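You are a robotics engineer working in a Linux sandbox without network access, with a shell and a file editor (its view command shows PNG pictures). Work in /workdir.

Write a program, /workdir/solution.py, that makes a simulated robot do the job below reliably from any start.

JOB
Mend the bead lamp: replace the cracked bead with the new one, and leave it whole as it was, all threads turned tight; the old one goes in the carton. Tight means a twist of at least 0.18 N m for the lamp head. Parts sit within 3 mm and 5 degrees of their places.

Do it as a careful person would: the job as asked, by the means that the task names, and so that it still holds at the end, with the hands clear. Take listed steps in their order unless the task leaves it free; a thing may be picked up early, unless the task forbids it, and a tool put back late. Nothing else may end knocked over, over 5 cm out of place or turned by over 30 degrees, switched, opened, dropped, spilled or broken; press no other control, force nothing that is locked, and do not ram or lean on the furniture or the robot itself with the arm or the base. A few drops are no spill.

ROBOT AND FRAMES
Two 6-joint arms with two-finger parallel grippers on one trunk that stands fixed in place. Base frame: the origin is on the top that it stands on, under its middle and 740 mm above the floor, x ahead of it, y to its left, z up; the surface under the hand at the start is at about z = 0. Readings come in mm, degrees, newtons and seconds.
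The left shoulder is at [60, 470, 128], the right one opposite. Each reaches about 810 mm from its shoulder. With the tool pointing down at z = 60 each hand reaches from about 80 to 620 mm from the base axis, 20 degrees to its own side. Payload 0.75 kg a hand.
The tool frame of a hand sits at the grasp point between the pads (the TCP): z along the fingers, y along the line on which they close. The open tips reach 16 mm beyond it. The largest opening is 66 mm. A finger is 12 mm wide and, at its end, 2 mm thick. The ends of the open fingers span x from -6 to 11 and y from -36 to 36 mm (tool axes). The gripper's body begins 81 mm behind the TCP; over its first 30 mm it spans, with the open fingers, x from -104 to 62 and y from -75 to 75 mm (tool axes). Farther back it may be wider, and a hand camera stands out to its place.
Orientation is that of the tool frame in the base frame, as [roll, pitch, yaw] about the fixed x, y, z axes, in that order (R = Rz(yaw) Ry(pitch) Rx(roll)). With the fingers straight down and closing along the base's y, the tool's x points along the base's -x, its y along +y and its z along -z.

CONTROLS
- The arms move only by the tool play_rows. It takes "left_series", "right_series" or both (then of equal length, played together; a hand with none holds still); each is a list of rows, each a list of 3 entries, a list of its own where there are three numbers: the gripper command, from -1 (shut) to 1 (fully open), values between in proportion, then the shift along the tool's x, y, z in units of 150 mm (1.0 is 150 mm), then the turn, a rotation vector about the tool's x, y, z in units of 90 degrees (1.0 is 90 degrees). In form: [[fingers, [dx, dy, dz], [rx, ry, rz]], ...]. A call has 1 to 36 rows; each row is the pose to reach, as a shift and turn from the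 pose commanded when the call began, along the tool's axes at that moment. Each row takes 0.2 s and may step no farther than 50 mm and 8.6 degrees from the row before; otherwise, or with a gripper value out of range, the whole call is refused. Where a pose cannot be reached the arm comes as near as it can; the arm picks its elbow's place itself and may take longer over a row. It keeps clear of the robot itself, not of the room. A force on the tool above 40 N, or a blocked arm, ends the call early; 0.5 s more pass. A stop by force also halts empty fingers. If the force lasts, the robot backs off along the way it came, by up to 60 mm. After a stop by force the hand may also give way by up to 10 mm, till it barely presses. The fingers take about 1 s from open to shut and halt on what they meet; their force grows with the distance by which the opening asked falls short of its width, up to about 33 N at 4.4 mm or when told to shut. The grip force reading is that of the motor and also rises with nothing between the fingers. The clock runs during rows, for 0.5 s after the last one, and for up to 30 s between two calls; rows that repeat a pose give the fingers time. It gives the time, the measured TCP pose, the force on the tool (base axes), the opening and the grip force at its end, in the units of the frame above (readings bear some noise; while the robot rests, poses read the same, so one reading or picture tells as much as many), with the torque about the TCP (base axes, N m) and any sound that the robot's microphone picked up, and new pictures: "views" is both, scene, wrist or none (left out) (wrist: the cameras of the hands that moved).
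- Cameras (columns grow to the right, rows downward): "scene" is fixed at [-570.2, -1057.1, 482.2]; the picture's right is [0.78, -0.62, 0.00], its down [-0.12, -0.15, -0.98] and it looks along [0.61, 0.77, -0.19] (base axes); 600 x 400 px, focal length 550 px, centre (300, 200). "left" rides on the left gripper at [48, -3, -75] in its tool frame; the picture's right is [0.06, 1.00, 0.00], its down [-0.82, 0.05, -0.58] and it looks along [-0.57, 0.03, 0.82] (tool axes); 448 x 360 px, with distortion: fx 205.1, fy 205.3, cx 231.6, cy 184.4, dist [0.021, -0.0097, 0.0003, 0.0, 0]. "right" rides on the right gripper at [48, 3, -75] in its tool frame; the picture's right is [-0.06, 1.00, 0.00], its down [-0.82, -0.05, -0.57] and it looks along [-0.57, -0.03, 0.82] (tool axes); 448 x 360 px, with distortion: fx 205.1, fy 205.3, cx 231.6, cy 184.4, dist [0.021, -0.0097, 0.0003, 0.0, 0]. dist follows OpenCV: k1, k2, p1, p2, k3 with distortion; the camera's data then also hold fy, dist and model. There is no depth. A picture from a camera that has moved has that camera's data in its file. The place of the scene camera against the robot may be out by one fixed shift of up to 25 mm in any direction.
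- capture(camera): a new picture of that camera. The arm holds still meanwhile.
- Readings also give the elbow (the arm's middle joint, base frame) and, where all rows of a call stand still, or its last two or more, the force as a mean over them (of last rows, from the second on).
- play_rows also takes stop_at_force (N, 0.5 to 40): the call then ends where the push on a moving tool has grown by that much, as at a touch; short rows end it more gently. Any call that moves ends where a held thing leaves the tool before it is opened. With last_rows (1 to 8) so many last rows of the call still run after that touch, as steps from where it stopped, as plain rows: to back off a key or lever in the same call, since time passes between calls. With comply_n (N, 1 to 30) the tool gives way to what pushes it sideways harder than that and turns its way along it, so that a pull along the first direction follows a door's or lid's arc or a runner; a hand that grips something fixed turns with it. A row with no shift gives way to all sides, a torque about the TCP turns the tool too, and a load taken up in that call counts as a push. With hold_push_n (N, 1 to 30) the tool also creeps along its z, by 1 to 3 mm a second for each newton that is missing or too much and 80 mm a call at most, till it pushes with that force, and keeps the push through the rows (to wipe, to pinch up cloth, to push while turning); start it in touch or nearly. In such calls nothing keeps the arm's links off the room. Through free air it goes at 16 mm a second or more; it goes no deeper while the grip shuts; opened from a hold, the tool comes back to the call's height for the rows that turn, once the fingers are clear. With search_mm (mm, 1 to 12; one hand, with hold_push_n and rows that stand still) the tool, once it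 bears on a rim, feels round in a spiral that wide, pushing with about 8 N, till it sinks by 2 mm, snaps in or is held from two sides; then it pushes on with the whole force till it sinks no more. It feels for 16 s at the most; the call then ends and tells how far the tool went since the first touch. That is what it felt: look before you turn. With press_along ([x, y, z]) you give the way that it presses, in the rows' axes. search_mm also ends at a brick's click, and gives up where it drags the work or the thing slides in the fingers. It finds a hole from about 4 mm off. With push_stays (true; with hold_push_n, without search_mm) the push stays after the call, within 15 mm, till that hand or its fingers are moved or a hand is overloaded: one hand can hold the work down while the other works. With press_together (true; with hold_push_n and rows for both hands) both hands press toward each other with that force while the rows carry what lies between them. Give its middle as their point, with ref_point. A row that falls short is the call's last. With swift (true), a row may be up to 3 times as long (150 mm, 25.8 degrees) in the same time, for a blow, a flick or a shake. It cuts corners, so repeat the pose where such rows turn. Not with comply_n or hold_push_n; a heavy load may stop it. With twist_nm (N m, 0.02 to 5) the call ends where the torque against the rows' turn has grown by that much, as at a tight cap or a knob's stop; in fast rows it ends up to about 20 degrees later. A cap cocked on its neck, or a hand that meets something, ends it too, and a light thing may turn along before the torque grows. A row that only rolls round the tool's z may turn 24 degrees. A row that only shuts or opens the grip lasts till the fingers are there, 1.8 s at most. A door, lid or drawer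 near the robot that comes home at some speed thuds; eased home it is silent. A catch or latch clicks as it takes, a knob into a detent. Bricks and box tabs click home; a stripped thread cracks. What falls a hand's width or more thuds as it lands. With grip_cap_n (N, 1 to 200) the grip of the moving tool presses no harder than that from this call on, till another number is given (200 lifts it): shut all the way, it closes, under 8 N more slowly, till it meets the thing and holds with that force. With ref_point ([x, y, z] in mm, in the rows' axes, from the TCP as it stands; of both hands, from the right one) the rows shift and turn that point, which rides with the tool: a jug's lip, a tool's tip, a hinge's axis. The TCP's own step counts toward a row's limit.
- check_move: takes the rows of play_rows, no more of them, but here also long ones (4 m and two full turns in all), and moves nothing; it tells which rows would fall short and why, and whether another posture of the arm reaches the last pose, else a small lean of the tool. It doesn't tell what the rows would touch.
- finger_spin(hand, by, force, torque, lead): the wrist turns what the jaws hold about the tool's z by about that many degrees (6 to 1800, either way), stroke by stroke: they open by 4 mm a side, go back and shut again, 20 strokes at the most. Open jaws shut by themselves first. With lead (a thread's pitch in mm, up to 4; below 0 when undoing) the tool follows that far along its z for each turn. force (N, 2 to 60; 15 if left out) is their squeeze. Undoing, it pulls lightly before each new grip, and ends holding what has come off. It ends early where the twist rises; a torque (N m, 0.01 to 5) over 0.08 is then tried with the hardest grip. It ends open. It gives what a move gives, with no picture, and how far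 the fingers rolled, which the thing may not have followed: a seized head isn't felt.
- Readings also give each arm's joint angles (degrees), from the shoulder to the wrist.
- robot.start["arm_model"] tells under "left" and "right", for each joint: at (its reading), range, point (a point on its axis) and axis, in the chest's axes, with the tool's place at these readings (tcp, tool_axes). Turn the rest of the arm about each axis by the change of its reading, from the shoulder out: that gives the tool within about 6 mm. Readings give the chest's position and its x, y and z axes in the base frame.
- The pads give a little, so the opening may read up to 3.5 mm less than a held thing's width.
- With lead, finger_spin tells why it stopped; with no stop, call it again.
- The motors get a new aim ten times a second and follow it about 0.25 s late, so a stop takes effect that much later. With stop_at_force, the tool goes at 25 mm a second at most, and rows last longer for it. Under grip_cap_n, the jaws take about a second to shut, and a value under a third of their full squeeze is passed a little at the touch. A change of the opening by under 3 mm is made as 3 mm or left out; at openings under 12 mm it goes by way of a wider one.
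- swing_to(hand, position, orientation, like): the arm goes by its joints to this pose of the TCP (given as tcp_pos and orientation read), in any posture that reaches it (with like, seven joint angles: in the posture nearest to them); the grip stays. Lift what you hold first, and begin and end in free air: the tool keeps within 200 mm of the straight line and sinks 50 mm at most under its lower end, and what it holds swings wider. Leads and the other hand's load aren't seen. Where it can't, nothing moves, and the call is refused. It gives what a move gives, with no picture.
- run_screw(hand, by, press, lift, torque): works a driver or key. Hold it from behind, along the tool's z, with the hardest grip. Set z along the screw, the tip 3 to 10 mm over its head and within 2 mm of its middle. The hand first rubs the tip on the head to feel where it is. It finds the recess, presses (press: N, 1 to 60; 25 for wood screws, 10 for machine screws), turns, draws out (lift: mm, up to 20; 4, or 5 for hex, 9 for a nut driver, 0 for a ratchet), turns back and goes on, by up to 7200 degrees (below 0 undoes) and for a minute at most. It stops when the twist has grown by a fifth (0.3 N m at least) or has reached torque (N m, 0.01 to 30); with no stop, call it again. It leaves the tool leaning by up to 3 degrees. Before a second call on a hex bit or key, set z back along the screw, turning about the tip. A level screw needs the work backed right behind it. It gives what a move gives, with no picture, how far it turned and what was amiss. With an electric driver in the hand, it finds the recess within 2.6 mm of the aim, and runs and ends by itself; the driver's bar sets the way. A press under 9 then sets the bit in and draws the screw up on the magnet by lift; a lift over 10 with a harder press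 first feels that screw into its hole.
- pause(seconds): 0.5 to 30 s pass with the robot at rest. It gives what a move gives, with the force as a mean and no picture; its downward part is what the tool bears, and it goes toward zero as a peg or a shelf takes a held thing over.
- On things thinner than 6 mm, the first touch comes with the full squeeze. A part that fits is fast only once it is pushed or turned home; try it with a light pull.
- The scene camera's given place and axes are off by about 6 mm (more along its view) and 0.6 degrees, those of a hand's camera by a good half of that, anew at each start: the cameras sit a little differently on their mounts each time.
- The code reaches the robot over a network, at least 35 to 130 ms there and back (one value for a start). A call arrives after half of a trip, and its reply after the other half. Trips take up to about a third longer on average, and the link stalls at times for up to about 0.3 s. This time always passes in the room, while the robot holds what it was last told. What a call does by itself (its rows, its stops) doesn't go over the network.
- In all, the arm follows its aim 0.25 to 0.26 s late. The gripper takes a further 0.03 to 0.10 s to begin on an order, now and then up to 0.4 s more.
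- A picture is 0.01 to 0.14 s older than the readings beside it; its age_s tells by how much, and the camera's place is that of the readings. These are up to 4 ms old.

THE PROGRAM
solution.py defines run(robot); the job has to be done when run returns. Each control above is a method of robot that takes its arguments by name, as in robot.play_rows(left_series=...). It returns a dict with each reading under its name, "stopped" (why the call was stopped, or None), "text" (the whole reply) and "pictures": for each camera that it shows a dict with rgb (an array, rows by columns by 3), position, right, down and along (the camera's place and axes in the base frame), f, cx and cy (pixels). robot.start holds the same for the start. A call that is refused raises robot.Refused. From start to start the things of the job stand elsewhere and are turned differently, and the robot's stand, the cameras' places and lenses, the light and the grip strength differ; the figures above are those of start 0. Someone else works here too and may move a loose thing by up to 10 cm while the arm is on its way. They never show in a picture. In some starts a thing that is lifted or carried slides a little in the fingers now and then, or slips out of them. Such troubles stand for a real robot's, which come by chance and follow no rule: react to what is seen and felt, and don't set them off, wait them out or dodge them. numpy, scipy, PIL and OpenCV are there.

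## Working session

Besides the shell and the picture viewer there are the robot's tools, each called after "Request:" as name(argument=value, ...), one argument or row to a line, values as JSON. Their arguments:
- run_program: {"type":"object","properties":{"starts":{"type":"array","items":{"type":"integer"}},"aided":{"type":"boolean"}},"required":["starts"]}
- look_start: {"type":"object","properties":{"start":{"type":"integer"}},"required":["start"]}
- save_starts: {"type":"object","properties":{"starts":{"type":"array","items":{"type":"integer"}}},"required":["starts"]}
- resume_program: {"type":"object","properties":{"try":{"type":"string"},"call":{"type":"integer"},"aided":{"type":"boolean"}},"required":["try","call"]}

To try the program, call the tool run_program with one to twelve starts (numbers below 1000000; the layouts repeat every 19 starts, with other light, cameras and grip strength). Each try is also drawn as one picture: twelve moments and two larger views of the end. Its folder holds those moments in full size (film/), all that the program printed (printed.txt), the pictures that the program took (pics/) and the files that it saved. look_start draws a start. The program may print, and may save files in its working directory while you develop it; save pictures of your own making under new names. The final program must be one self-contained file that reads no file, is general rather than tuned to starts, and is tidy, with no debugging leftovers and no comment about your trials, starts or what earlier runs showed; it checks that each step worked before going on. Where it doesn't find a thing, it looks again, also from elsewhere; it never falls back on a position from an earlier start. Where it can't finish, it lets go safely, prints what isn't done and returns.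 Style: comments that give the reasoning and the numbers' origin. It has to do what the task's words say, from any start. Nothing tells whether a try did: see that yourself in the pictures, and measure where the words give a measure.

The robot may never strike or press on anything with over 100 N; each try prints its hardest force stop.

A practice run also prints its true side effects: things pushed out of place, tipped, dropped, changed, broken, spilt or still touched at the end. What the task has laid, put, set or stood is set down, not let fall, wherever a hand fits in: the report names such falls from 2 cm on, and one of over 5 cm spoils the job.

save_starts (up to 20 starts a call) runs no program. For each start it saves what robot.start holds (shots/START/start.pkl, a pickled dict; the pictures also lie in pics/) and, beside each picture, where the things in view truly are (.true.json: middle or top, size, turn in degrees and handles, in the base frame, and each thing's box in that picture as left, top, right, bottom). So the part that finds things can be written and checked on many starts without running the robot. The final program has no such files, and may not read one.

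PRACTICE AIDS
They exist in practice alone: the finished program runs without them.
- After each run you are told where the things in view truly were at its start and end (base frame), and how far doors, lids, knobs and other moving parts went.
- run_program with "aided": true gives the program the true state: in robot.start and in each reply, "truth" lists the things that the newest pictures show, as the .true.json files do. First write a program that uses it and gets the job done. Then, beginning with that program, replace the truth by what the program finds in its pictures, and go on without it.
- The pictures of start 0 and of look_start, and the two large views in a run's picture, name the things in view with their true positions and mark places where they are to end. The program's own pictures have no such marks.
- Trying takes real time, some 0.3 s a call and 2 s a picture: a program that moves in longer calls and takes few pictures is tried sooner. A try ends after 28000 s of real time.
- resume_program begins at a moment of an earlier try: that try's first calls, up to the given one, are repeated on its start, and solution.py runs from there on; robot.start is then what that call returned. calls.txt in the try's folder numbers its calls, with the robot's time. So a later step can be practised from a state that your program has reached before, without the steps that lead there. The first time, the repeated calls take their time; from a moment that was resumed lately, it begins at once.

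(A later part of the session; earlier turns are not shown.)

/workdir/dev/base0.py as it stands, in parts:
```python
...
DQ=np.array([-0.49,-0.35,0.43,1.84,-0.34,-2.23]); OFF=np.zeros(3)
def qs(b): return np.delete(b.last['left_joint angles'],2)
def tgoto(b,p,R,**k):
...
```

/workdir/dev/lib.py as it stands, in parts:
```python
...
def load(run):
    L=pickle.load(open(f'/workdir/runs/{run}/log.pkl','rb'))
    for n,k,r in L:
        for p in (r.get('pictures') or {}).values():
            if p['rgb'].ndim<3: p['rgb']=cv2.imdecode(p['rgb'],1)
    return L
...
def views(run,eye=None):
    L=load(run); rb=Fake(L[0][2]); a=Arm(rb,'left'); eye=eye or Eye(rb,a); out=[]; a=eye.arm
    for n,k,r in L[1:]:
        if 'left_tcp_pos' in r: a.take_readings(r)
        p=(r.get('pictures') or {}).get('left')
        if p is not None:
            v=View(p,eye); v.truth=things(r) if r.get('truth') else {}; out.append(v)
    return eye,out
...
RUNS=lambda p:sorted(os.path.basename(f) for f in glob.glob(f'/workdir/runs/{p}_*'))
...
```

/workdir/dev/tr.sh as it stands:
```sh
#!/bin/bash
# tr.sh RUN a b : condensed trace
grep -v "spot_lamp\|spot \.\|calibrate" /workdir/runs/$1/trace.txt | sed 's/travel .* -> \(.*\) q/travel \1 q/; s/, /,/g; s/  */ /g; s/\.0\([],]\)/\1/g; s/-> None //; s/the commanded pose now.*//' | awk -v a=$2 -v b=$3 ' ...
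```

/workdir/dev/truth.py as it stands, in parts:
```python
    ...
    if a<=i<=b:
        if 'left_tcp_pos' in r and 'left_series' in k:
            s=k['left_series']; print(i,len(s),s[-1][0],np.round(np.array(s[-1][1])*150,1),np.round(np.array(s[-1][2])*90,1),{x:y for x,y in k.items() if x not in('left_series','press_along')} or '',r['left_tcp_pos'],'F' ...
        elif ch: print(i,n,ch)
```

Request:
run_program(
  starts=[20,24,48,31,38,40,54,55,56,44,46,51],
  aided=true,
)

```text
start 20: the program ran to its end; ended at 510 s after 331 calls; force stops 0; side effects: none; picture: runs/015_start20/film.png
truly, at the start (base frame, mm): lamp foot middle [96.0, 235.0, 85.0], turned -116.0 degrees; yellow drum middle [96.0, 235.0, 45.0], turned -116.0 degrees; bead middle [290.0, 482.0, 31.0], turned -128.0 degrees; pink disc middle [96.0, 235.0, 115.0], turned -116.0 degrees; blue spindle middle [96.0, 235.0, 141.0], turned -116.0 degrees; dome shade middle [96.0, 235.0, 208.0], turned -116.0 degrees; cracked bead middle [96.0, 235.0, 83.0], turned -116.0 degrees; leaflet middle [495.0, 423.0, 133.0], turned -81.0 degrees; scarf middle [307.0, -371.0, 25.0], its own corners [[291.0, -389.0, 6.0], [272.0, -489.0, 36.0], [252.0, -434.0, 53.0], [410.0, -254.0, 1.0]], 25% lying open; small board middle [266.0, 433.0, 4.0], turned -94.0 degrees
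truly, at the end (base frame, mm): lamp foot middle [95.0, 233.0, 85.0], turned -117.0 degrees; yellow drum middle [95.0, 233.0, 45.0], turned -117.0 degrees; bead middle [96.0, 233.0, 83.0], turned 144.0 degrees; pink disc middle [95.0, 233.0, 115.0], turned -117.0 degrees; blue spindle middle [95.0, 233.0, 141.0], turned -113.0 degrees; dome shade middle [95.0, 233.0, 208.0], turned -119.0 degrees; cracked bead middle [237.0, -54.0, 27.0], turned -105.0 degrees; scarf middle [307.0, -371.0, 25.0], its own corners [[291.0, -389.0, 6.0], [272.0, -489.0, 36.0], [252.0, -434.0, 53.0], [410.0, -254.0, 1.0]], 25% lying open; small board middle [266.0, 432.0, 4.0], turned -94.0 degrees; leaflet middle [495.0, 423.0, 133.0], turned -81.0 degrees
The lamp is mended.
real 831 s, cpu 12 s, clock 510, calls 331, pictures 88

start 24: the program ran to its end; ended at 602 s after 345 calls; force stops 0; side effects: none; picture: runs/015_start24/film.png
truly, at the start (base frame, mm): lamp foot middle [135.0, 229.0, 85.0], turned -52.0 degrees; yellow drum middle [135.0, 229.0, 45.0], turned -52.0 degrees; bead middle [287.0, 478.0, 31.0], turned 58.0 degrees; pink disc middle [135.0, 229.0, 115.0], turned -52.0 degrees; blue spindle middle [135.0, 229.0, 141.0], turned -52.0 degrees; dome shade middle [135.0, 229.0, 208.0], turned -52.0 degrees; cracked bead middle [135.0, 229.0, 83.0], turned -52.0 degrees; scrap tray top [235.0, 2.0, 4.0], turned -114.0 degrees; leaflet middle [483.0, 431.0, 133.0], turned -91.0 degrees; scarf middle [307.0, -371.0, 25.0], its own corners [[291.0, -389.0, 6.0], [272.0, -489.0, 36.0], [252.0, -434.0, 53.0], [410.0, -254.0, 1.0]], 25% lying open; small board middle [255.0, 450.0, 4.0], turned -69.0 degrees
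truly, at the end (base frame, mm): lamp foot middle [136.0, 229.0, 85.0], turned -53.0 degrees; yellow drum middle [136.0, 229.0, 45.0], turned -53.0 degrees; bead middle [136.0, 229.0, 83.0], turned -16.0 degrees; pink disc middle [136.0, 229.0, 115.0], turned -49.0 degrees; blue spindle middle [136.0, 229.0, 141.0], turned -46.0 degrees; dome shade middle [136.0, 229.0, 208.0], turned -48.0 degrees; cracked bead middle [232.0, 2.0, 27.0], turned -49.0 degrees; scrap tray top [236.0, 1.0, 4.0], turned -114.0 degrees; scarf middle [307.0, -371.0, 25.0], its own corners [[291.0, -389.0, 6.0], [272.0, -489.0, 36.0], [252.0, -434.0, 53.0], [410.0, -254.0, 1.0]], 25% lying open; small board middle [255.0, 450.0, 4.0], turned -69.0 degrees; leaflet middle [483.0, 431.0, 133.0], turned -91.0 degrees
The lamp is mended.
real 952 s, cpu 13 s, clock 602, calls 345, pictures 88

start 48: the program ran to its end; ended at 527 s after 334 calls; force stops 0; side effects: none; picture: runs/015_start48/film.png
truly, at the start (base frame, mm): lamp foot middle [111.0, 202.0, 85.0], turned -156.0 degrees; yellow drum middle [111.0, 202.0, 45.0], turned -156.0 degrees; bead middle [300.0, 407.0, 31.0], turned 69.0 degrees; pink disc middle [111.0, 202.0, 115.0], turned -156.0 degrees; blue spindle middle [111.0, 202.0, 141.0], turned -156.0 degrees; dome shade middle [111.0, 202.0, 208.0], turned -156.0 degrees; cracked bead middle [111.0, 202.0, 83.0], turned -156.0 degrees; scrap tray top [263.0, -90.0, 4.0], turned -82.0 degrees; scarf middle [307.0, -471.0, 25.0], its own corners [[291.0, -489.0, 6.0], [272.0, -589.0, 36.0], [252.0, -534.0, 53.0], [410.0, -354.0, 1.0]], 25% lying open; leaflet middle [470.0, 349.0, 133.0], turned -97.0 degrees; small board middle [255.0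, 383.0, 4.0], turned -95.0 degrees
truly, at the end (base frame, mm): lamp foot middle [110.0, 201.0, 85.0], turned -155.0 degrees; yellow drum middle [110.0, 200.0, 45.0], turned -155.0 degrees; bead middle [110.0, 201.0, 83.0], turned 2.0 degrees; pink disc middle [109.0, 201.0, 115.0], turned -152.0 degrees; blue spindle middle [110.0, 201.0, 141.0], turned -151.0 degrees; dome shade middle [110.0, 201.0, 208.0], turned -151.0 degrees; cracked bead middle [266.0, -91.0, 27.0], turned -144.0 degrees; scrap tray top [263.0, -90.0, 4.0], turned -82.0 degrees; scarf middle [307.0, -471.0, 25.0], its own corners [[291.0, -489.0, 6.0], [272.0, -589.0, 36.0], [252.0, -534.0, 53.0], [410.0, -354.0, 1.0]], 25% lying open; small board middle [255.0, 383.0, 4.0], turned -95.0 degrees; leaflet middle [470.0, 349.0, 133.0], turned -97.0 degrees
The lamp is mended.
real 865 s, cpu 12 s, clock 527, calls 334, pictures 88

start 31: the program ran to its end; ended at 548 s after 337 calls; force stops 0; side effects: none; picture: runs/015_start31/film.png
truly, at the start (base frame, mm): lamp foot middle [179.0, 181.0, 85.0], turned -103.0 degrees; yellow drum middle [179.0, 181.0, 45.0], turned -103.0 degrees; bead middle [302.0, 445.0, 31.0], turned -92.0 degrees; pink disc middle [179.0, 181.0, 115.0], turned -103.0 degrees; blue spindle middle [179.0, 181.0, 141.0], turned -103.0 degrees; dome shade middle [179.0, 181.0, 208.0], turned -103.0 degrees; cracked bead middle [179.0, 181.0, 83.0], turned -103.0 degrees; scrap tray top [244.0, -52.0, 4.0], turned -96.0 degrees; scarf middle [307.0, -371.0, 25.0], its own corners [[291.0, -389.0, 6.0], [272.0, -489.0, 36.0], [252.0, -434.0, 53.0], [410.0, -254.0, 1.0]], 25% lying open; leaflet middle [494.0, 429.0, 133.0], turned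 -81.0 degrees; small board middle [260.0, 425.0, 4.0], turned -69.0 degrees
truly, at the end (base frame, mm): lamp foot middle [179.0, 181.0, 85.0], turned -103.0 degrees; yellow drum middle [179.0, 181.0, 45.0], turned -104.0 degrees; bead middle [179.0, 182.0, 83.0], turned -153.0 degrees; pink disc middle [179.0, 182.0, 115.0], turned -104.0 degrees; blue spindle middle [179.0, 182.0, 141.0], turned -102.0 degrees; dome shade middle [179.0, 182.0, 208.0], turned -100.0 degrees; cracked bead middle [241.0, -46.0, 27.0], turned -106.0 degrees; scrap tray top [244.0, -52.0, 4.0], turned -96.0 degrees; scarf middle [307.0, -371.0, 25.0], its own corners [[291.0, -389.0, 6.0], [272.0, -489.0, 36.0], [252.0, -434.0, 53.0], [410.0, -254.0, 1.0]], 25% lying open; small board middle [260.0, 424.0, 4.0], turned -69.0 degrees; leaflet middle [494.0, 429.0, 133.0], turned -81.0 degrees
The lamp is mended.
real 864 s, cpu 12 s, clock 548, calls 337, pictures 88

start 38: the program ran to its end; ended at 570 s after 363 calls; force stops 0; side effects: none; picture: runs/015_start38/film.png
truly, at the start (base frame, mm): lamp foot middle [182.0, 175.0, 85.0], turned -80.0 degrees; yellow drum middle [182.0, 175.0, 45.0], turned -80.0 degrees; bead middle [217.0, 417.0, 31.0], turned 26.0 degrees; pink disc middle [182.0, 175.0, 115.0], turned -80.0 degrees; dome shade middle [182.0, 175.0, 208.0], turned -80.0 degrees; cracked bead middle [182.0, 175.0, 83.0], turned -80.0 degrees; leaflet middle [472.0, 408.0, 133.0], turned -80.0 degrees; scarf middle [307.0, -371.0, 25.0], its own corners [[291.0, -389.0, 6.0], [272.0, -489.0, 36.0], [252.0, -434.0, 53.0], [410.0, -254.0, 1.0]], 25% lying open; small board middle [238.0, 436.0, 4.0], turned -85.0 degrees
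truly, at the end (base frame, mm): lamp foot middle [184.0, 175.0, 85.0], turned -83.0 degrees; yellow drum middle [184.0, 175.0, 45.0], turned -83.0 degrees; bead middle [185.0, 175.0, 83.0], turned -27.0 degrees; pink disc middle [184.0, 175.0, 115.0], turned -79.0 degrees; blue spindle middle [184.0, 175.0, 141.0], turned -83.0 degrees; dome shade middle [184.0, 175.0, 208.0], turned -77.0 degrees; cracked bead middle [255.0, -40.0, 27.0], turned -82.0 degrees; scrap tray top [256.0, -40.0, 4.0], turned -108.0 degrees; scarf middle [307.0, -371.0, 25.0], its own corners [[291.0, -389.0, 6.0], [272.0, -489.0, 36.0], [252.0, -434.0, 53.0], [410.0, -254.0, 1.0]], 25% lying open; small board middle [238.0, 437.0, 4.0], turned -85.0 degrees; leaflet middle [472.0, 408.0, 133.0], turned -80.0 degrees
The lamp is mended.
real 904 s, cpu 12 s, clock 570, calls 363, pictures 88

start 40: the program ran to its end; ended at 1014 s after 607 calls; force stops 0; side effects: none; picture: runs/015_start40/film.png
truly, at the start (base frame, mm): lamp foot middle [185.0, 27.0, 85.0], turned -88.0 degrees; yellow drum middle [185.0, 27.0, 45.0], turned -88.0 degrees; bead middle [277.0, 238.0, 26.0], turned -126.0 degrees; pink disc middle [185.0, 27.0, 115.0], turned -88.0 degrees; blue spindle middle [185.0, 27.0, 141.0], turned -88.0 degrees; dome shade middle [185.0, 27.0, 208.0], turned -88.0 degrees; cracked bead middle [185.0, 27.0, 83.0], turned -88.0 degrees; scrap tray top [191.0, -163.0, 4.0], turned -60.0 degrees; leaflet middle [405.0, 306.0, 133.0], turned -92.0 degrees; scarf middle [257.0, -521.0, 25.0], its own corners [[241.0, -539.0, 6.0], [222.0, -639.0, 36.0], [202.0, -584.0, 53.0], [360.0, -404.0, 1.0]], 25% lying open; small board middle [208.0,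 321.0, 4.0], turned -101.0 degrees
truly, at the end (base frame, mm): lamp foot middle [191.0, -11.0, 85.0], turned -27.0 degrees; yellow drum middle [192.0, -11.0, 45.0], turned -28.0 degrees; bead middle [192.0, -11.0, 83.0], turned -87.0 degrees; pink disc middle [192.0, -11.0, 115.0], turned -33.0 degrees; blue spindle middle [191.0, -12.0, 141.0], turned 25.0 degrees; dome shade middle [28.0, 203.0, 36.0], turned -112.0 degrees; lamp head middle [191.0, -11.0, 186.0], turned 79.0 degrees; cracked bead middle [194.0, -177.0, 27.0], turned -32.0 degrees; scrap tray top [192.0, -165.0, 4.0], turned -61.0 degrees; scarf middle [257.0, -521.0, 25.0], its own corners [[241.0, -539.0, 6.0], [222.0, -639.0, 36.0], [202.0, -584.0, 53.0], [360.0, -404.0, 1.0]], 25% lying open; leaflet middle [406.0, 306.0, 133.0], turned -92.0 degrees; small board middle [208.0, 321.0, 4.0], turned -101.0 degrees
Trouble: the lamp head slipped out of the fingers
Trouble: the lamp head did not come off its thread
Trouble: the spindle slipped out of the fingers
Trouble: the new bead slipped out of the fingers
Trouble: the hand has no clear way to where it has to go
Trouble: the hand has no clear way to where it has to go
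Trouble: the hand has no clear way to where it has to go
Trouble: the hand has no clear way to where it has to go
Not done: the shade is not on the lamp
real 1591 s, cpu 23 s, clock 1014, calls 607, pictures 146

start 54: the program ran to its end; ended at 564 s after 345 calls; force stops 0; side effects: none; picture: runs/015_start54/film.png
truly, at the start (base frame, mm): lamp foot middle [174.0, 169.0, 85.0], turned -134.0 degrees; yellow drum middle [174.0, 169.0, 45.0], turned -134.0 degrees; bead middle [218.0, 354.0, 31.0], turned -12.0 degrees; pink disc middle [174.0, 169.0, 115.0], turned -134.0 degrees; dome shade middle [174.0, 169.0, 208.0], turned -134.0 degrees; cracked bead middle [174.0, 169.0, 83.0], turned -134.0 degrees; scrap tray top [230.0, -106.0, 4.0], turned -110.0 degrees; leaflet middle [462.0, 353.0, 133.0], turned -101.0 degrees; scarf middle [307.0, -471.0, 25.0], its own corners [[291.0, -489.0, 6.0], [272.0, -589.0, 36.0], [252.0, -534.0, 53.0], [410.0, -354.0, 1.0]], 25% lying open; small board middle [248.0, 378.0, 4.0], turned -98.0 degrees
truly, at the end (base frame, mm): lamp foot middle [174.0, 169.0, 85.0], turned -134.0 degrees; yellow drum middle [174.0, 169.0, 45.0], turned -135.0 degrees; bead middle [173.0, 170.0, 83.0], turned -44.0 degrees; pink disc middle [173.0, 169.0, 115.0], turned -146.0 degrees; blue spindle middle [173.0, 170.0, 141.0], turned -134.0 degrees; dome shade middle [174.0, 170.0, 208.0], turned -129.0 degrees; cracked bead middle [232.0, -112.0, 27.0], turned -140.0 degrees; scrap tray top [230.0, -106.0, 4.0], turned -110.0 degrees; scarf middle [307.0, -471.0, 25.0], its own corners [[291.0, -489.0, 6.0], [272.0, -589.0, 36.0], [252.0, -534.0, 53.0], [410.0, -354.0, 1.0]], 25% lying open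; small board middle [248.0, 378.0, 4.0], turned -98.0 degrees; leaflet middle [462.0, 353.0, 133.0], turned -101.0 degrees
The lamp is mended.
real 921 s, cpu 13 s, clock 564, calls 345, pictures 90

start 55: the program ran to its end; ended at 528 s after 333 calls; force stops 0; side effects: none; picture: runs/015_start55/film.png
truly, at the start (base frame, mm): lamp foot middle [124.0, 165.0, 85.0], turned -34.0 degrees; yellow drum middle [124.0, 165.0, 45.0], turned -34.0 degrees; bead middle [226.0, 504.0, 31.0], turned -113.0 degrees; pink disc middle [124.0, 165.0, 115.0], turned -34.0 degrees; blue spindle middle [124.0, 165.0, 141.0], turned -34.0 degrees; dome shade middle [124.0, 165.0, 208.0], turned -34.0 degrees; cracked bead middle [124.0, 165.0, 83.0], turned -34.0 degrees; scrap tray top [249.0, -64.0, 4.0], turned -75.0 degrees; leaflet middle [507.0, 414.0, 133.0], turned -81.0 degrees; scarf middle [307.0, -371.0, 25.0], its own corners [[291.0, -389.0, 6.0], [272.0, -489.0, 36.0], [252.0, -434.0, 53.0], [410.0, -254.0, 1.0]], 25% lying open; small board middle [258.0, 507.0, 4.0], turned -90.0 degrees
truly, at the end (base frame, mm): lamp foot middle [125.0, 164.0, 85.0], turned -33.0 degrees; yellow drum middle [125.0, 164.0, 45.0], turned -33.0 degrees; bead middle [125.0, 165.0, 83.0], turned 155.0 degrees; pink disc middle [125.0, 165.0, 115.0], turned -38.0 degrees; blue spindle middle [125.0, 165.0, 141.0], turned -28.0 degrees; dome shade middle [125.0, 165.0, 208.0], turned -30.0 degrees; cracked bead middle [246.0, -60.0, 27.0], turned -25.0 degrees; scrap tray top [249.0, -64.0, 4.0], turned -75.0 degrees; scarf middle [307.0, -371.0, 25.0], its own corners [[291.0, -389.0, 6.0], [272.0, -489.0, 36.0], [252.0, -434.0, 53.0],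 [410.0, -254.0, 1.0]], 25% lying open; small board middle [258.0, 507.0, 4.0], turned -90.0 degrees; leaflet middle [507.0, 414.0, 133.0], turned -81.0 degrees
The lamp is mended.
real 888 s, cpu 12 s, clock 528, calls 333, pictures 88

start 56: the program ran to its end; ended at 548 s after 352 calls; force stops 0; side effects: none; picture: runs/015_start56/film.png
truly, at the start (base frame, mm): lamp foot middle [97.0, 192.0, 85.0], turned -32.0 degrees; yellow drum middle [97.0, 192.0, 45.0], turned -32.0 degrees; bead middle [235.0, 373.0, 31.0], turned -159.0 degrees; pink disc middle [97.0, 192.0, 115.0], turned -32.0 degrees; blue spindle middle [97.0, 192.0, 141.0], turned -32.0 degrees; dome shade middle [97.0, 192.0, 208.0], turned -32.0 degrees; cracked bead middle [97.0, 192.0, 83.0], turned -32.0 degrees; scarf middle [257.0, -421.0, 25.0], its own corners [[241.0, -439.0, 6.0], [222.0, -539.0, 36.0], [202.0, -484.0, 53.0], [360.0, -304.0, 1.0]], 25% lying open; leaflet middle [442.0, 383.0, 133.0], turned -85.0 degrees; small board middle [226.0, 397.0, 4.0], turned -113.0 degrees
truly, at the end (base frame, mm): lamp foot middle [97.0, 191.0, 85.0], turned -32.0 degrees; yellow drum middle [96.0, 191.0, 45.0], turned -32.0 degrees; bead middle [96.0, 191.0, 83.0], turned 144.0 degrees; pink disc middle [96.0, 191.0, 115.0], turned -29.0 degrees; blue spindle middle [96.0, 192.0, 141.0], turned -32.0 degrees; dome shade middle [96.0, 192.0, 208.0], turned -33.0 degrees; cracked bead middle [180.0, -46.0, 27.0], turned -26.0 degrees; scarf middle [257.0, -421.0, 25.0], its own corners [[241.0, -439.0, 6.0], [222.0, -539.0, 36.0], [202.0, -484.0, 53.0], [360.0, -304.0, 1.0]], 25% lying open; leaflet middle [442.0, 383.0, 133.0], turned -85.0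 degrees; small board middle [226.0, 397.0, 4.0], turned -113.0 degrees
The lamp is mended.
real 865 s, cpu 13 s, clock 548, calls 352, pictures 88

start 44: the program ran to its end; ended at 592 s after 375 calls; force stops 0; side effects: none; picture: runs/015_start44/film.png
truly, at the start (base frame, mm): lamp foot middle [218.0, 124.0, 85.0], turned -9.0 degrees; yellow drum middle [218.0, 124.0, 45.0], turned -9.0 degrees; bead middle [222.0, 487.0, 26.0], turned -148.0 degrees; pink disc middle [218.0, 124.0, 115.0], turned -9.0 degrees; blue spindle middle [218.0, 124.0, 141.0], turned -9.0 degrees; dome shade middle [218.0, 124.0, 208.0], turned -9.0 degrees; cracked bead middle [218.0, 124.0, 83.0], turned -9.0 degrees; leaflet middle [467.0, 344.0, 133.0], turned -100.0 degrees; scarf middle [307.0, -471.0, 25.0], its own corners [[291.0, -489.0, 6.0], [272.0, -589.0, 36.0], [252.0, -534.0, 53.0], [410.0, -354.0, 1.0]], 25% lying open; small board middle [250.0, 310.0, 4.0], turned -85.0 degrees
truly, at the end (base frame, mm): lamp foot middle [217.0, 126.0, 85.0], turned -10.0 degrees; yellow drum middle [217.0, 126.0, 45.0], turned -10.0 degrees; bead middle [217.0, 126.0, 83.0], turned 41.0 degrees; pink disc middle [217.0, 126.0, 115.0], turned -10.0 degrees; blue spindle middle [217.0, 126.0, 141.0], turned -13.0 degrees; dome shade middle [217.0, 126.0, 208.0], turned -13.0 degrees; cracked bead middle [251.0, -134.0, 27.0], turned -16.0 degrees; scrap tray top [249.0, -131.0, 4.0], turned -80.0 degrees; scarf middle [307.0, -471.0, 25.0], its own corners [[291.0, -489.0, 6.0], [272.0, -589.0, 36.0], [252.0, -534.0, 53.0], [410.0, -354.0, 1.0]], 25% lying open; leaflet middle [467.0, 344.0, 133.0], turned -100.0 degrees; small board middle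 [250.0, 310.0, 4.0], turned -85.0 degrees
The lamp is mended.
real 934 s, cpu 13 s, clock 592, calls 375, pictures 94

start 46: the program ran to its end; ended at 557 s after 343 calls; force stops 0; side effects: none; picture: runs/015_start46/film.png
truly, at the start (base frame, mm): lamp foot middle [163.0, 69.0, 85.0], turned -109.0 degrees; yellow drum middle [163.0, 69.0, 45.0], turned -109.0 degrees; bead middle [246.0, 508.0, 23.0], turned -150.0 degrees; pink disc middle [163.0, 69.0, 115.0], turned -109.0 degrees; blue spindle middle [163.0, 69.0, 141.0], turned -109.0 degrees; dome shade middle [163.0, 69.0, 208.0], turned -109.0 degrees; cracked bead middle [163.0, 69.0, 83.0], turned -109.0 degrees; scrap tray top [253.0, -133.0, 4.0], turned -57.0 degrees; leaflet middle [421.0, 351.0, 133.0], turned -91.0 degrees; scarf middle [307.0, -471.0, 25.0], its own corners [[291.0, -489.0, 6.0], [272.0, -589.0, 36.0], [252.0, -534.0, 53.0], [410.0, -354.0, 1.0]], 25% lying open; small board middle [250.0, 375.0, 4.0], turned -90.0 degrees
truly, at the end (base frame, mm): lamp foot middle [162.0, 68.0, 85.0], turned -109.0 degrees; yellow drum middle [162.0, 68.0, 45.0], turned -109.0 degrees; bead middle [162.0, 68.0, 83.0], turned 122.0 degrees; pink disc middle [162.0, 68.0, 115.0], turned -108.0 degrees; blue spindle middle [162.0, 69.0, 141.0], turned -108.0 degrees; dome shade middle [162.0, 68.0, 208.0], turned -110.0 degrees; cracked bead middle [255.0, -142.0, 27.0], turned -104.0 degrees; scrap tray top [253.0, -133.0, 4.0], turned -57.0 degrees; scarf middle [307.0, -471.0, 25.0], its own corners [[291.0, -489.0, 6.0], [272.0, -589.0, 36.0], [252.0, -534.0, 53.0], [410.0, -354.0, 1.0]], 25% lying open; leaflet middle [421.0, 351.0, 133.0],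 turned -91.0 degrees; small board middle [250.0, 375.0, 4.0], turned -90.0 degrees
The lamp is mended.
real 918 s, cpu 12 s, clock 557, calls 343, pictures 87

start 51: the program ran to its end; ended at 593 s after 349 calls; force stops 0; side effects: none; picture: runs/015_start51/film.png
truly, at the start (base frame, mm): lamp foot middle [192.0, 175.0, 85.0], turned -122.0 degrees; yellow drum middle [192.0, 175.0, 45.0], turned -122.0 degrees; bead middle [200.0, 457.0, 31.0], turned -51.0 degrees; pink disc middle [192.0, 175.0, 115.0], turned -122.0 degrees; blue spindle middle [192.0, 175.0, 141.0], turned -122.0 degrees; dome shade middle [192.0, 175.0, 208.0], turned -122.0 degrees; cracked bead middle [192.0, 175.0, 83.0], turned -122.0 degrees; scrap tray top [259.0, -27.0, 4.0], turned -103.0 degrees; scarf middle [307.0, -371.0, 25.0], its own corners [[291.0, -389.0, 6.0], [272.0, -489.0, 36.0], [252.0, -434.0, 53.0], [410.0, -254.0, 1.0]], 25% lying open; leaflet middle [499.0, 422.0, 133.0], turned -84.0 degrees; small board middle [239.0, 434.0, 4.0], turned -97.0 degrees
truly, at the end (base frame, mm): lamp foot middle [192.0, 175.0, 85.0], turned -122.0 degrees; yellow drum middle [192.0, 175.0, 45.0], turned -122.0 degrees; bead middle [192.0, 175.0, 83.0], turned -112.0 degrees; pink disc middle [192.0, 175.0, 115.0], turned -131.0 degrees; blue spindle middle [192.0, 175.0, 141.0], turned -120.0 degrees; dome shade middle [192.0, 175.0, 208.0], turned -118.0 degrees; cracked bead middle [257.0, -25.0, 27.0], turned -108.0 degrees; scrap tray top [260.0, -28.0, 4.0], turned -103.0 degrees; scarf middle [307.0, -371.0, 25.0], its own corners [[291.0, -389.0, 6.0], [272.0, -489.0, 36.0], [252.0, -434.0, 53.0], [410.0, -254.0, 1.0]], 25%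 lying open; small board middle [239.0, 433.0, 4.0], turned -97.0 degrees; leaflet middle [499.0, 422.0, 133.0], turned -84.0 degrees
Trouble: the cracked bead slipped out of the fingers
The lamp is mended.
real 935 s, cpu 13 s, clock 593, calls 349, pictures 92
```

```bash
cd /workdir && dev/tr.sh 015_start40 40 150 210
```

```text
[41 75] travel [158.6,1.6,270.5] q [78,30,38,0,112,123] at [156.69,0.15,269.95]
[43 81] travel [155.8,96.5,247.1] q [76,-11,103,-1,64,1] at [155.9,97.89,248.02]
[45 83] travel [256.5,69,253] q [64,19,60,0,101,-11] at [255.67,67.52,251.18]
[47 88] travel [209.9,21.4,270.5] q [72,28,42,-0,111,-123] at [210.63,21.68,270.7]
[48 88] == step ['cracked bead','disc','spindle','lamp head'] held None
[48 88] >> take_off lamp head
[48 88] >> unscrew
[48 88] >> straddle lamp head .
[49 91] travel [178.1,25.8,245.5] q [75,22,57,-0,101,-160] at [178.09,24.75,241.75]
[51 92] settle [177.9,26,245.5] 2.5 at [177.33,26.57,246.09]
[52 95] slide [177.9,26,188.6] 14.0 -> True at [176.7,26.57,189.13] F [1.7,-7.3,2.2]
[53 95] seated . lamp head -> S(0.88 n204 [177.3,26.1,186] ax[0.005,-0.01,1]) [185,27,186] t0
[53 95] settle [177.3,26.1,188] 1.3 at [176.7,26.57,189.13]
[54 97] shut_on lamp head [177.3,26.1,186] -> True w 39.3
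[55 102] turn_head -5.59 0.28 -> False turned -319.6 M -0.03 at [177.87,27.09,187.84] F [-0.1,2.4,7.8] [185,27,85] t0 -88.0 [185,27,188] t0
[58 106] seated . lamp head -> S(0.86 n221 [177.3,26.1,187.2] ax[0.004,-0.011,1]) [185,27,188] t0
[59 108] settle [177.3,26.1,189.2] 1.3 at [177.67,26.02,192.03]
[60 109] shut_on lamp head [177.3,26.1,187.2] -> True w 39.0
[61 114] turn_head -5.59 0.28 -> False turned -638.67 M 0.03 at [178.09,25.63,192.38] F [-0.2,1.7,12.4] [185,27,85] t0 -88.0 [185,27,189] t0
[64 118] seated . lamp head -> S(0.86 n211 [177.4,25.9,188.5] ax[0.006,-0.008,1]) [185,27,189] t0
[65 119] settle [177.4,25.9,190.5] 1.3 at [176.6,25.18,191.58]
[66 120] shut_on lamp head [177.4,25.9,188.5] -> True w 39.3
[67 125] turn_head -5.59 0.28 -> False turned -957.89 M -0.03 at [177.88,26.03,191.27] F [-1,3,13.9] [185,27,85] t0 -88.0 [185,27,190] t0
[70 130] seated . lamp head -> S(0.84 n219 [177.4,26.1,189.7] ax[0.005,-0.01,1]) [185,27,190] t0
[71 131] settle [177.4,26.1,191.7] 1.3 at [178.15,25.66,194.17]
[72 132] shut_on lamp head [177.4,26.1,189.7] -> True w 38.7
[73 137] turn_head -5.59 0.28 -> False turned -1277.04 M -0.03 at [178.16,25.57,195.07] F [-1,2.2,9.5] [185,27,85] t0 -88.0 [185,27,191] t1
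[74 138] slide [178.2,25.6,215.1] 9 -> True at [178.45,24.81,203.3] F [-1.5,6.1,-3.1]
[79 145] press 185.07 -> True at [178.37,25.1,195.08] F [-2.2,5.6,6]
[82 149] seated . lamp head -> S(0.89 n196 [177.5,26,190.4] ax[0.007,-0.01,1]) [185,27,191] t0
[84 151] settle [177.5,26,192.4] 1.3 at [177.85,25.11,193.66]
[85 153] shut_on lamp head [177.5,26,190.4] -> True w 39.0
[86 157] turn_head -5.59 0.28 -> False turned -1596.24 M -0.03 at [177.95,25.71,194.49] F [0.2,0,13] [185,27,85] t0 -89.0 [185,27,191] t2
[87 159] slide [177.9,25.7,214.5] 9 -> True at [178.06,25.27,194.26] F [-1.3,5.5,-2.9]
[89 160] press 184.49 -> True at [178.17,24.53,194.25] F [0.4,0.8,13.4]
[92 165] seated . lamp head -> S(0.86 n213 [177.6,25.3,190.5] ax[0.006,-0.011,1]) [186,26,191] t0
[93 166] settle [177.6,25.3,192.5] 1.3 at [178.06,26.09,194.37]
[94 168] shut_on lamp head [177.6,25.3,190.5] -> True w 39.0
[95 172] turn_head -5.59 0.28 -> False turned -1916.06 M -0.03 at [178.2,27.06,194.99] F [-0.3,3.7,8.7] [186,27,85] t0 -89.0 [185,27,191] t1
[96 174] slide [178.2,27.1,215] 9 -> True at [178.24,25.86,195.3] F [-2,5.6,1.2]
[98 175] press 184.99 -> True at [178.26,25.74,195.34] F [-2.5,7,5.4]
[101 181] seated . lamp head -> S(0.85 n206 [177.8,25.7,190.3] ax[0.008,-0.011,1]) [186,26,191] t0
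[103 182] settle [177.8,25.7,192.3] 1.3 at [177.7,25.74,193.17]
[104 184] shut_on lamp head [177.8,25.7,190.3] -> True w 39.0
[105 188] turn_head -5.59 0.28 -> False turned -2235.06 M -0.08 at [178.36,25.53,192.24] F [0,2.4,17.5] [186,26,85] t0 -88.0 [186,26,191] t0
[106 190] slide [178.4,25.5,212.2] 9 -> True at [178.16,26.1,197.9] F [-2.2,6.5,-4.2]
[109 193] press 182.24 -> True at [178.1,25.67,192.5] F [-0.9,3,4.4]
[112 198] seated . lamp head -> S(0.87 n203 [177.4,25.5,190.6] ax[0.006,-0.01,1]) [185,26,191] t0
[112 198] settle [177.4,25.5,192.6] 1.3 at [177.68,25.3,192.14]
[113 199] shut_on lamp head [177.4,25.5,190.6] -> True w 38.7
[114 202] STOP: stopped in row 13 (left hand): the held thing left the tool; the commanded pose is now the measured one
[114 202] !! turn_head the lamp head slipped out of the fingers
[114 202] !! unscrew the lamp head slipped out of the fingers
[114 202] !! take_off the lamp head slipped out of the fingers
[114 202] >> recover
[116 206] slide [167.8,20.8,245.5] 14.0 -> True at [168.52,21.2,244.41] F [-1.4,7.9,-3.7]
[116 206] == step ['cracked bead','disc','spindle','lamp head'] held None
[116 206] >> take_off lamp head
[116 206] >> unscrew
[116 206] >> straddle lamp head .
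[117 214] travel [177.4,25.5,245.5] q [75,22,57,-0,101,-160] at [178.34,25.59,245.25]
[118 214] >> find_lamp
[121 225] travel [135.2,161.9,389.7] q [76,-10,71,-0,105,1] at [136.88,159.5,385.27]
[125 236] travel [187.3,-7.7,245.5] q [75,33,38,-0,109,-160] at [186.04,-9.33,246.42]
[126 236] settle [187.3,-7.2,245.5] 2.5 at [186.04,-9.33,246.42]
[127 239] slide [187.3,-7.2,192.5] 14.0 -> True at [186.51,-7.3,188.1] F [2.2,-8.6,1.8]
[128 239] seated . lamp head -> S(0.87 n217 [187,-7.4,190.6] ax[0.007,-0.011,1]) [195,-7,191] t0
[129 240] settle [187,-7.4,192.6] 1.3 at [187.17,-7.49,191.55]
[130 242] shut_on lamp head [187,-7.4,190.6] -> True w 39.3
[131 246] turn_head -5.59 0.28 -> False turned -319.47 M -0.05 at [188.04,-7.21,191.12] F [0.9,-4.3,12.8] [195,-7,85] t0 -31.0 [195,-7,191] t0
[134 251] seated . lamp head -> S(0.86 n221 [187.4,-7.6,190.4] ax[0.007,-0.007,1]) [195,-7,191] t0
[137 254] settle [187.4,-7.6,192.4] 1.3 at [188.08,-9.28,193.69]
[138 256] shut_on lamp head [187.4,-7.6,190.4] -> True w 38.7
[139 260] turn_head -5.59 0.28 -> False turned -638.6 M -0.03 at [186.1,-10.42,197.1] F [-1.2,-2.4,11.9] [194,-8,85] t0 -30.0 [194,-7,191] t3
[142 265] seated . lamp head -> S(0.87 n203 [185.6,-9.3,190.3] ax[0.005,-0.008,1]) [194,-8,191] t0
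[143 266] settle [185.6,-9.3,192.3] 1.3 at [184.73,-9.92,195.1]
[144 268] shut_on lamp head [185.6,-9.3,190.3] -> True w 39.0
[145 272] turn_head -5.59 0.28 -> False turned -957.78 M -0.05 at [186.11,-9.01,194.95] F [2.3,0,14.3] [194,-8,85] t0 -30.0 [194,-9,191] t1
[148 277] seated . lamp head -> S(0.86 n221 [185.5,-9.5,190.4] ax[0.006,-0.011,1]) [194,-9,191] t0
[150 278] settle [185.5,-9.5,192.4] 1.3 at [186.14,-9.65,189.98]
```

```bash
cd /workdir && dev/tr.sh 015_start40 150 175 210; cat > /tmp/a.py <<'E'
exec(open('dev/lib.py').read())
L=load('015_start40')
for n in (73,74,75,86,87,95,96,105,106,113,114):
    r=L[n][2]; print(n,L[n][0],r.get('left_joint angles'),r.get('left_tcp_pos'),r.get('left_orientation'),r.get('left_wrist_force'),r.get('left_wrist_torque'), {k:v for k,v in L[n][1].items() if 'series' not in k}, len(L[n][1].get('left_series',[])))
    print('      ',[l for l in r['text'].split('\n') if 'reach' in l or 'short' in l or 'stop' in l])
print(L[114][2]['text'])
for run in RUNS('01[345]'):
    T=open(f'runs/{run}/trace.txt').read().split('\n')
    print(run,[l.split('slide')[1].replace('-> True','')[:75] for l in T if '] 9 ->' in l][:2])
E
python3 /tmp/a.py
```

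```text
[150 278] settle [185.5,-9.5,192.4] 1.3 at [186.14,-9.65,189.98]
[151 280] shut_on lamp head [185.5,-9.5,190.4] -> True w 39.5
[152 284] turn_head -5.59 0.28 -> False turned -1277.38 M -0.05 at [186.65,-8.75,189.11] F [1.4,-3.6,14.5] [194,-8,85] t0 -30.0 [194,-8,191] t0
[153 286] STOP: stopped in row 2 (left hand): the force on the tool changed by as much as was asked; 
[154 287] slide [186.6,-8.7,209.1] 9 -> False at [187.08,-10.38,193.2] F [-2.9,8.4,-4.4]
[157 290] press 179.11 -> True at [186.7,-10.11,189.86] F [-1.2,4,8]
[160 295] seated . lamp head -> S(0.86 n213 [185.7,-9.2,190.6] ax[0.006,-0.011,1]) [194,-8,191] t0
[162 296] settle [185.7,-9.2,192.6] 1.3 at [185.22,-8.7,194.13]
[163 298] shut_on lamp head [185.7,-9.2,190.6] -> True w 38.7
[164 303] turn_head -5.59 0.28 -> False turned -1596.93 M -0.05 at [186.41,-8.51,195.08] F [1.2,0.2,16.1] [194,-8,85] t0 -30.0 [194,-9,191] t0
[165 304] STOP: stopped in row 2 (left hand): the force on the tool changed by as much as was asked; 
[166 305] slide [186.4,-8.5,215.1] 9 -> False at [186.33,-8.97,195.39] F [1.2,-3.5,5.3]
[168 307] press 185.08 -> True at [186.32,-8.93,195.34] F [1.2,-3.2,5.5]
[171 312] seated . lamp head -> S(0.86 n201 [185.8,-9.5,190.6] ax[0.007,-0.008,1]) [194,-9,191] t0
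[171 312] settle [185.8,-9.5,192.6] 1.3 at [185.93,-8.67,194.51]
[172 313] shut_on lamp head [185.8,-9.5,190.6] -> True w 38.7
[173 318] turn_head -5.59 0.28 -> False turned -1916.1 M -0.04 at [186.61,-8.54,194.26] F [-0.1,2.2,6.1] [194,-9,85] t0 -30.0 [194,-9,191] t0
[174 319] STOP: stopped in row 2 (left hand): the force on the tool changed by as much as was asked; 
[175 320] slide [186.6,-8.5,214.3] 9 -> False at [186.61,-9.41,194.32] F [1,-3.1,8.7]
73 play_rows [75.2, 19.4, 0.0, 69.8, -1.2, 87.9, 160.2] [183.2, 20.7, 196.1] [-177.9, -2.3, -95.0] [-1.0, 2.2, 9.5] [0.3, 0.18, -0.03] {'hold_push_n': 10.0} 20
       []
74 play_rows [75.2, 20.3, 0.0, 66.8, -1.2, 90.9, 160.7] [183.5, 20.0, 204.2] [-178.2, -1.5, -94.5] [-1.5, 6.1, -3.1] [-0.15, -0.02, 0.0] {'stop_at_force': 9} 2
       []
75 capture None None None None None {'camera': 'left'} 0
       []
86 play_rows [75.2, 18.2, 0.0, 71.8, -1.1, 85.6, 161.1] [183.0, 20.8, 195.7] [-177.5, -3.8, -94.2] [0.2, 0.0, 13.0] [0.41, 0.22, -0.03] {'hold_push_n': 10.0} 20
       []
87 play_rows [75.2, 20.0, 0.0, 69.0, -1.0, 88.8, 161.8] [183.1, 20.4, 195.2] [-178.3, -1.7, -93.3] [-1.3, 5.5, -2.9] [-0.15, -0.02, -0.04] {'stop_at_force': 9} 2
       []
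95 play_rows [75.1, 17.7, 0.0, 72.4, -1.1, 85.1, 160.7] [183.2, 22.2, 196.2] [-177.4, -4.1, -94.4] [-0.3, 3.7, 8.7] [0.17, 0.14, -0.03] {'hold_push_n': 10.0} 20
       []
96 play_rows [75.1, 19.5, 0.0, 69.6, -1.0, 88.2, 161.0] [183.3, 21.0, 196.3] [-178.2, -2.2, -94.1] [-2.0, 5.6, 1.2] [-0.18, -0.06, -0.01] {'stop_at_force': 9} 2
       []
105 play_rows [75.2, 19.3, 0.0, 70.5, -1.2, 87.2, 160.9] [183.4, 20.6, 193.3] [-177.8, -2.4, -94.3] [0.0, 2.4, 17.5] [0.27, -0.08, -0.08] {'hold_push_n': 10.0} 20
       []
106 play_rows [75.2, 20.3, 0.0, 67.9, -1.2, 90.1, 161.6] [183.2, 21.3, 198.8] [-178.4, -1.2, -93.5] [-2.2, 6.5, -4.2] [-0.14, -0.08, 0.01] {'stop_at_force': 9} 2
       []
113 play_rows [75.1, 20.4, 0.0, 68.8, -1.0, 89.1, -158.5] [182.8, 20.6, 193.0] [-179.7, -1.8, -53.6] [-2.3, 4.3, 1.0] [-0.09, -0.14, 0.02] {} 1
       []
114 play_rows [76.1, 20.0, 0.0, 71.3, -0.2, 86.2, 20.5] [173.0, 16.6, 183.3] [-179.3, 2.5, 124.5] [1.0, -3.7, 2.6] [0.15, 0.06, 0.02] {'hold_push_n': 10.0} 20
       ['stopped in row 13 (left hand): the held thing left the tool; the commanded pose is now the measured one']
clock: 202.0
left_tcp_pos: [173.0, 16.6, 183.3]
left_orientation: [-179.3, 2.5, 124.5]
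left_wrist_force: [1.0, -3.7, 2.6]
left_wrist_torque: [0.15, 0.06, 0.02]
left_width: 0.0
left_grasp_force: 19.7
left_joint angles: [76.1, 20.0, 0.0, 71.3, -0.2, 86.2, 20.5]
left_elbow: [98.0, 316.0, 390.1]
right_tcp_pos: [300.1, -469.9, 326.0]
right_orientation: [-179.9, -0.5, -179.8]
right_wrist_force: [-0.4, 0.0, 0.3]
right_wrist_torque: [0.01, -0.01, -0.01]
right_width: 66.0
right_grasp_force: 0.0
right_joint angles: [0.1, -19.3, 0.0, 90.8, -0.1, 108.9, -0.2]
right_elbow: [17.1, -469.8, 430.9]
left joints allow a turn about the tool's z of: [190.0, -150.0]
chest position: [-0.1, 0.1, 128.0]
chest axes: [[1.0, 0.0, 0.0], [0.0, 1.0, 0.0], [0.0, 0.0, 1.0]]
stopped in row 13 (left hand): the held thing left the tool; the commanded pose is now the measured one
013_start20 [' [95.3, 230.6, 211.9] 9  at [95.6, 232.14, 206.3] F [-0.3, 0.0, -3.6]']
013_start25 [' [209.5, 117.3, 212.0] 9  at [209.3, 117.32, 205.48] F [-1.4, 3.4, -2.9]']
013_start27 [' [168.5, 72.6, 209.2] 9  at [166.5, 73.45, 201.43] F [-1.5, 4.0, -3.0]']
013_start32 [' [198.7, 173.8, 211.2] 9  at [198.44, 175.13, 207.23] F [-0.3, -0.5, -3.2]']
014_start20 [' [95.0, 231.0, 212.0] 9  at [94.2, 231.91, 207.47] F [0.7, -0.5, -3.7]']
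014_start22 [' [212.1, 208.6, 208.8] 9  at [211.08, 211.04, 201.86] F [0.1, 0.6, -3.9]']
014_start23 [' [114.2, 234.5, 212.3] 9  at [113.97, 235.7, 208.56] F [0.8, 0.7, -3.7]']
014_start24 [' [138.9, 228.9, 209.9] 9  at [137.85, 230.73, 204.74] F [0.7, -0.2, -3.8]']
014_start27 [' [168.3, 74.6, 210.8] 9  at [166.31, 74.45, 206.55] F [-1.1, 4.8, -3.2]']
014_start31 [' [160.8, 170.9, 215.4] 9  at [161.03, 171.03, 206.62] F [-0.9, 1.8, -4.2]']
014_start33 [' [207.6, 258.5, 214.4] 9  at [207.09, 259.94, 208.51] F [1.2, -0.5, -3.9]']
014_start34 [' [241.8, 148.7, 211.7] 9  at [240.76, 149.58, 205.31] F [-1.7, 2.4, -3.1]']
014_start45 [' [123.0, 195.8, 213.5] 9  at [121.47, 196.76, 203.41] F [0.0, 1.4, -3.7]']
014_start47 [' [201.8, 246.2, 215.3] 9  at [201.58, 246.59, 206.82] F [-1.3, 2.4, -3.8]']
014_start48 [' [108.1, 198.5, 211.1] 9  at [107.79, 198.7, 208.97] F [1.1, -1.4, -4.2]']
014_start49 [' [207.1, 179.3, 212.3] 9  at [206.07, 180.16, 204.25] F [-1.3, 2.5, -4.0]']
015_start20 [' [94.9, 230.6, 212.5] 9  at [94.88, 231.86, 205.18] F [0.3, 2.8, -3.1]']
015_start24 [' [138.9, 229.8, 208.6] 9  at [138.44, 232.04, 203.36] F [0.2, 0.0, -3.9]']
015_start31 [' [161.1, 170.6, 210.6] 9  at [161.44, 172.03, 202.39] F [-1.1, 2.6, -3.5]']
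015_start38 [' [180.4, 172.4, 209.1] 9  at [176.8, 171.64, 202.87] F [-1.6, 2.3, -3.6]']
015_start40 [' [178.2, 25.6, 215.1] 9  at [178.45, 24.81, 203.3] F [-1.5, 6.1, -3.1]', ' [177.9, 25.7, 214.5] 9  at [178.06, 25.27, 194.26] F [-1.3, 5.5, -2.9]']
015_start44 [' [209.5, 116.4, 210.2] 9  at [209.57, 116.32, 205.39] F [-0.2, 0.4, -3.7]']
015_start46 [' [168.1, 72.5, 210.9] 9  at [167.72, 73.37, 207.13] F [-1.0, 4.1, -3.2]']
015_start48 [' [106.7, 196.4, 213.6] 9  at [106.71, 197.51, 205.87] F [-1.0, -0.1, -3.9]']
015_start51 [' [198.1, 173.0, 214.2] 9  at [197.46, 173.25, 207.88] F [0.6, 0.2, -3.6]']
015_start54 [' [178.9, 171.2, 211.4] 9  at [178.09, 171.05, 207.57] F [-0.4, 3.7, -3.6]']
015_start55 [' [118.3, 163.4, 210.1] 9  at [117.93, 165.32, 200.61] F [-0.7, 2.6, -3.3]']
015_start56 [' [96.6, 191.9, 209.2] 9  at [94.62, 192.15, 209.7] F [-0.2, 0.5, -2.3]']
```

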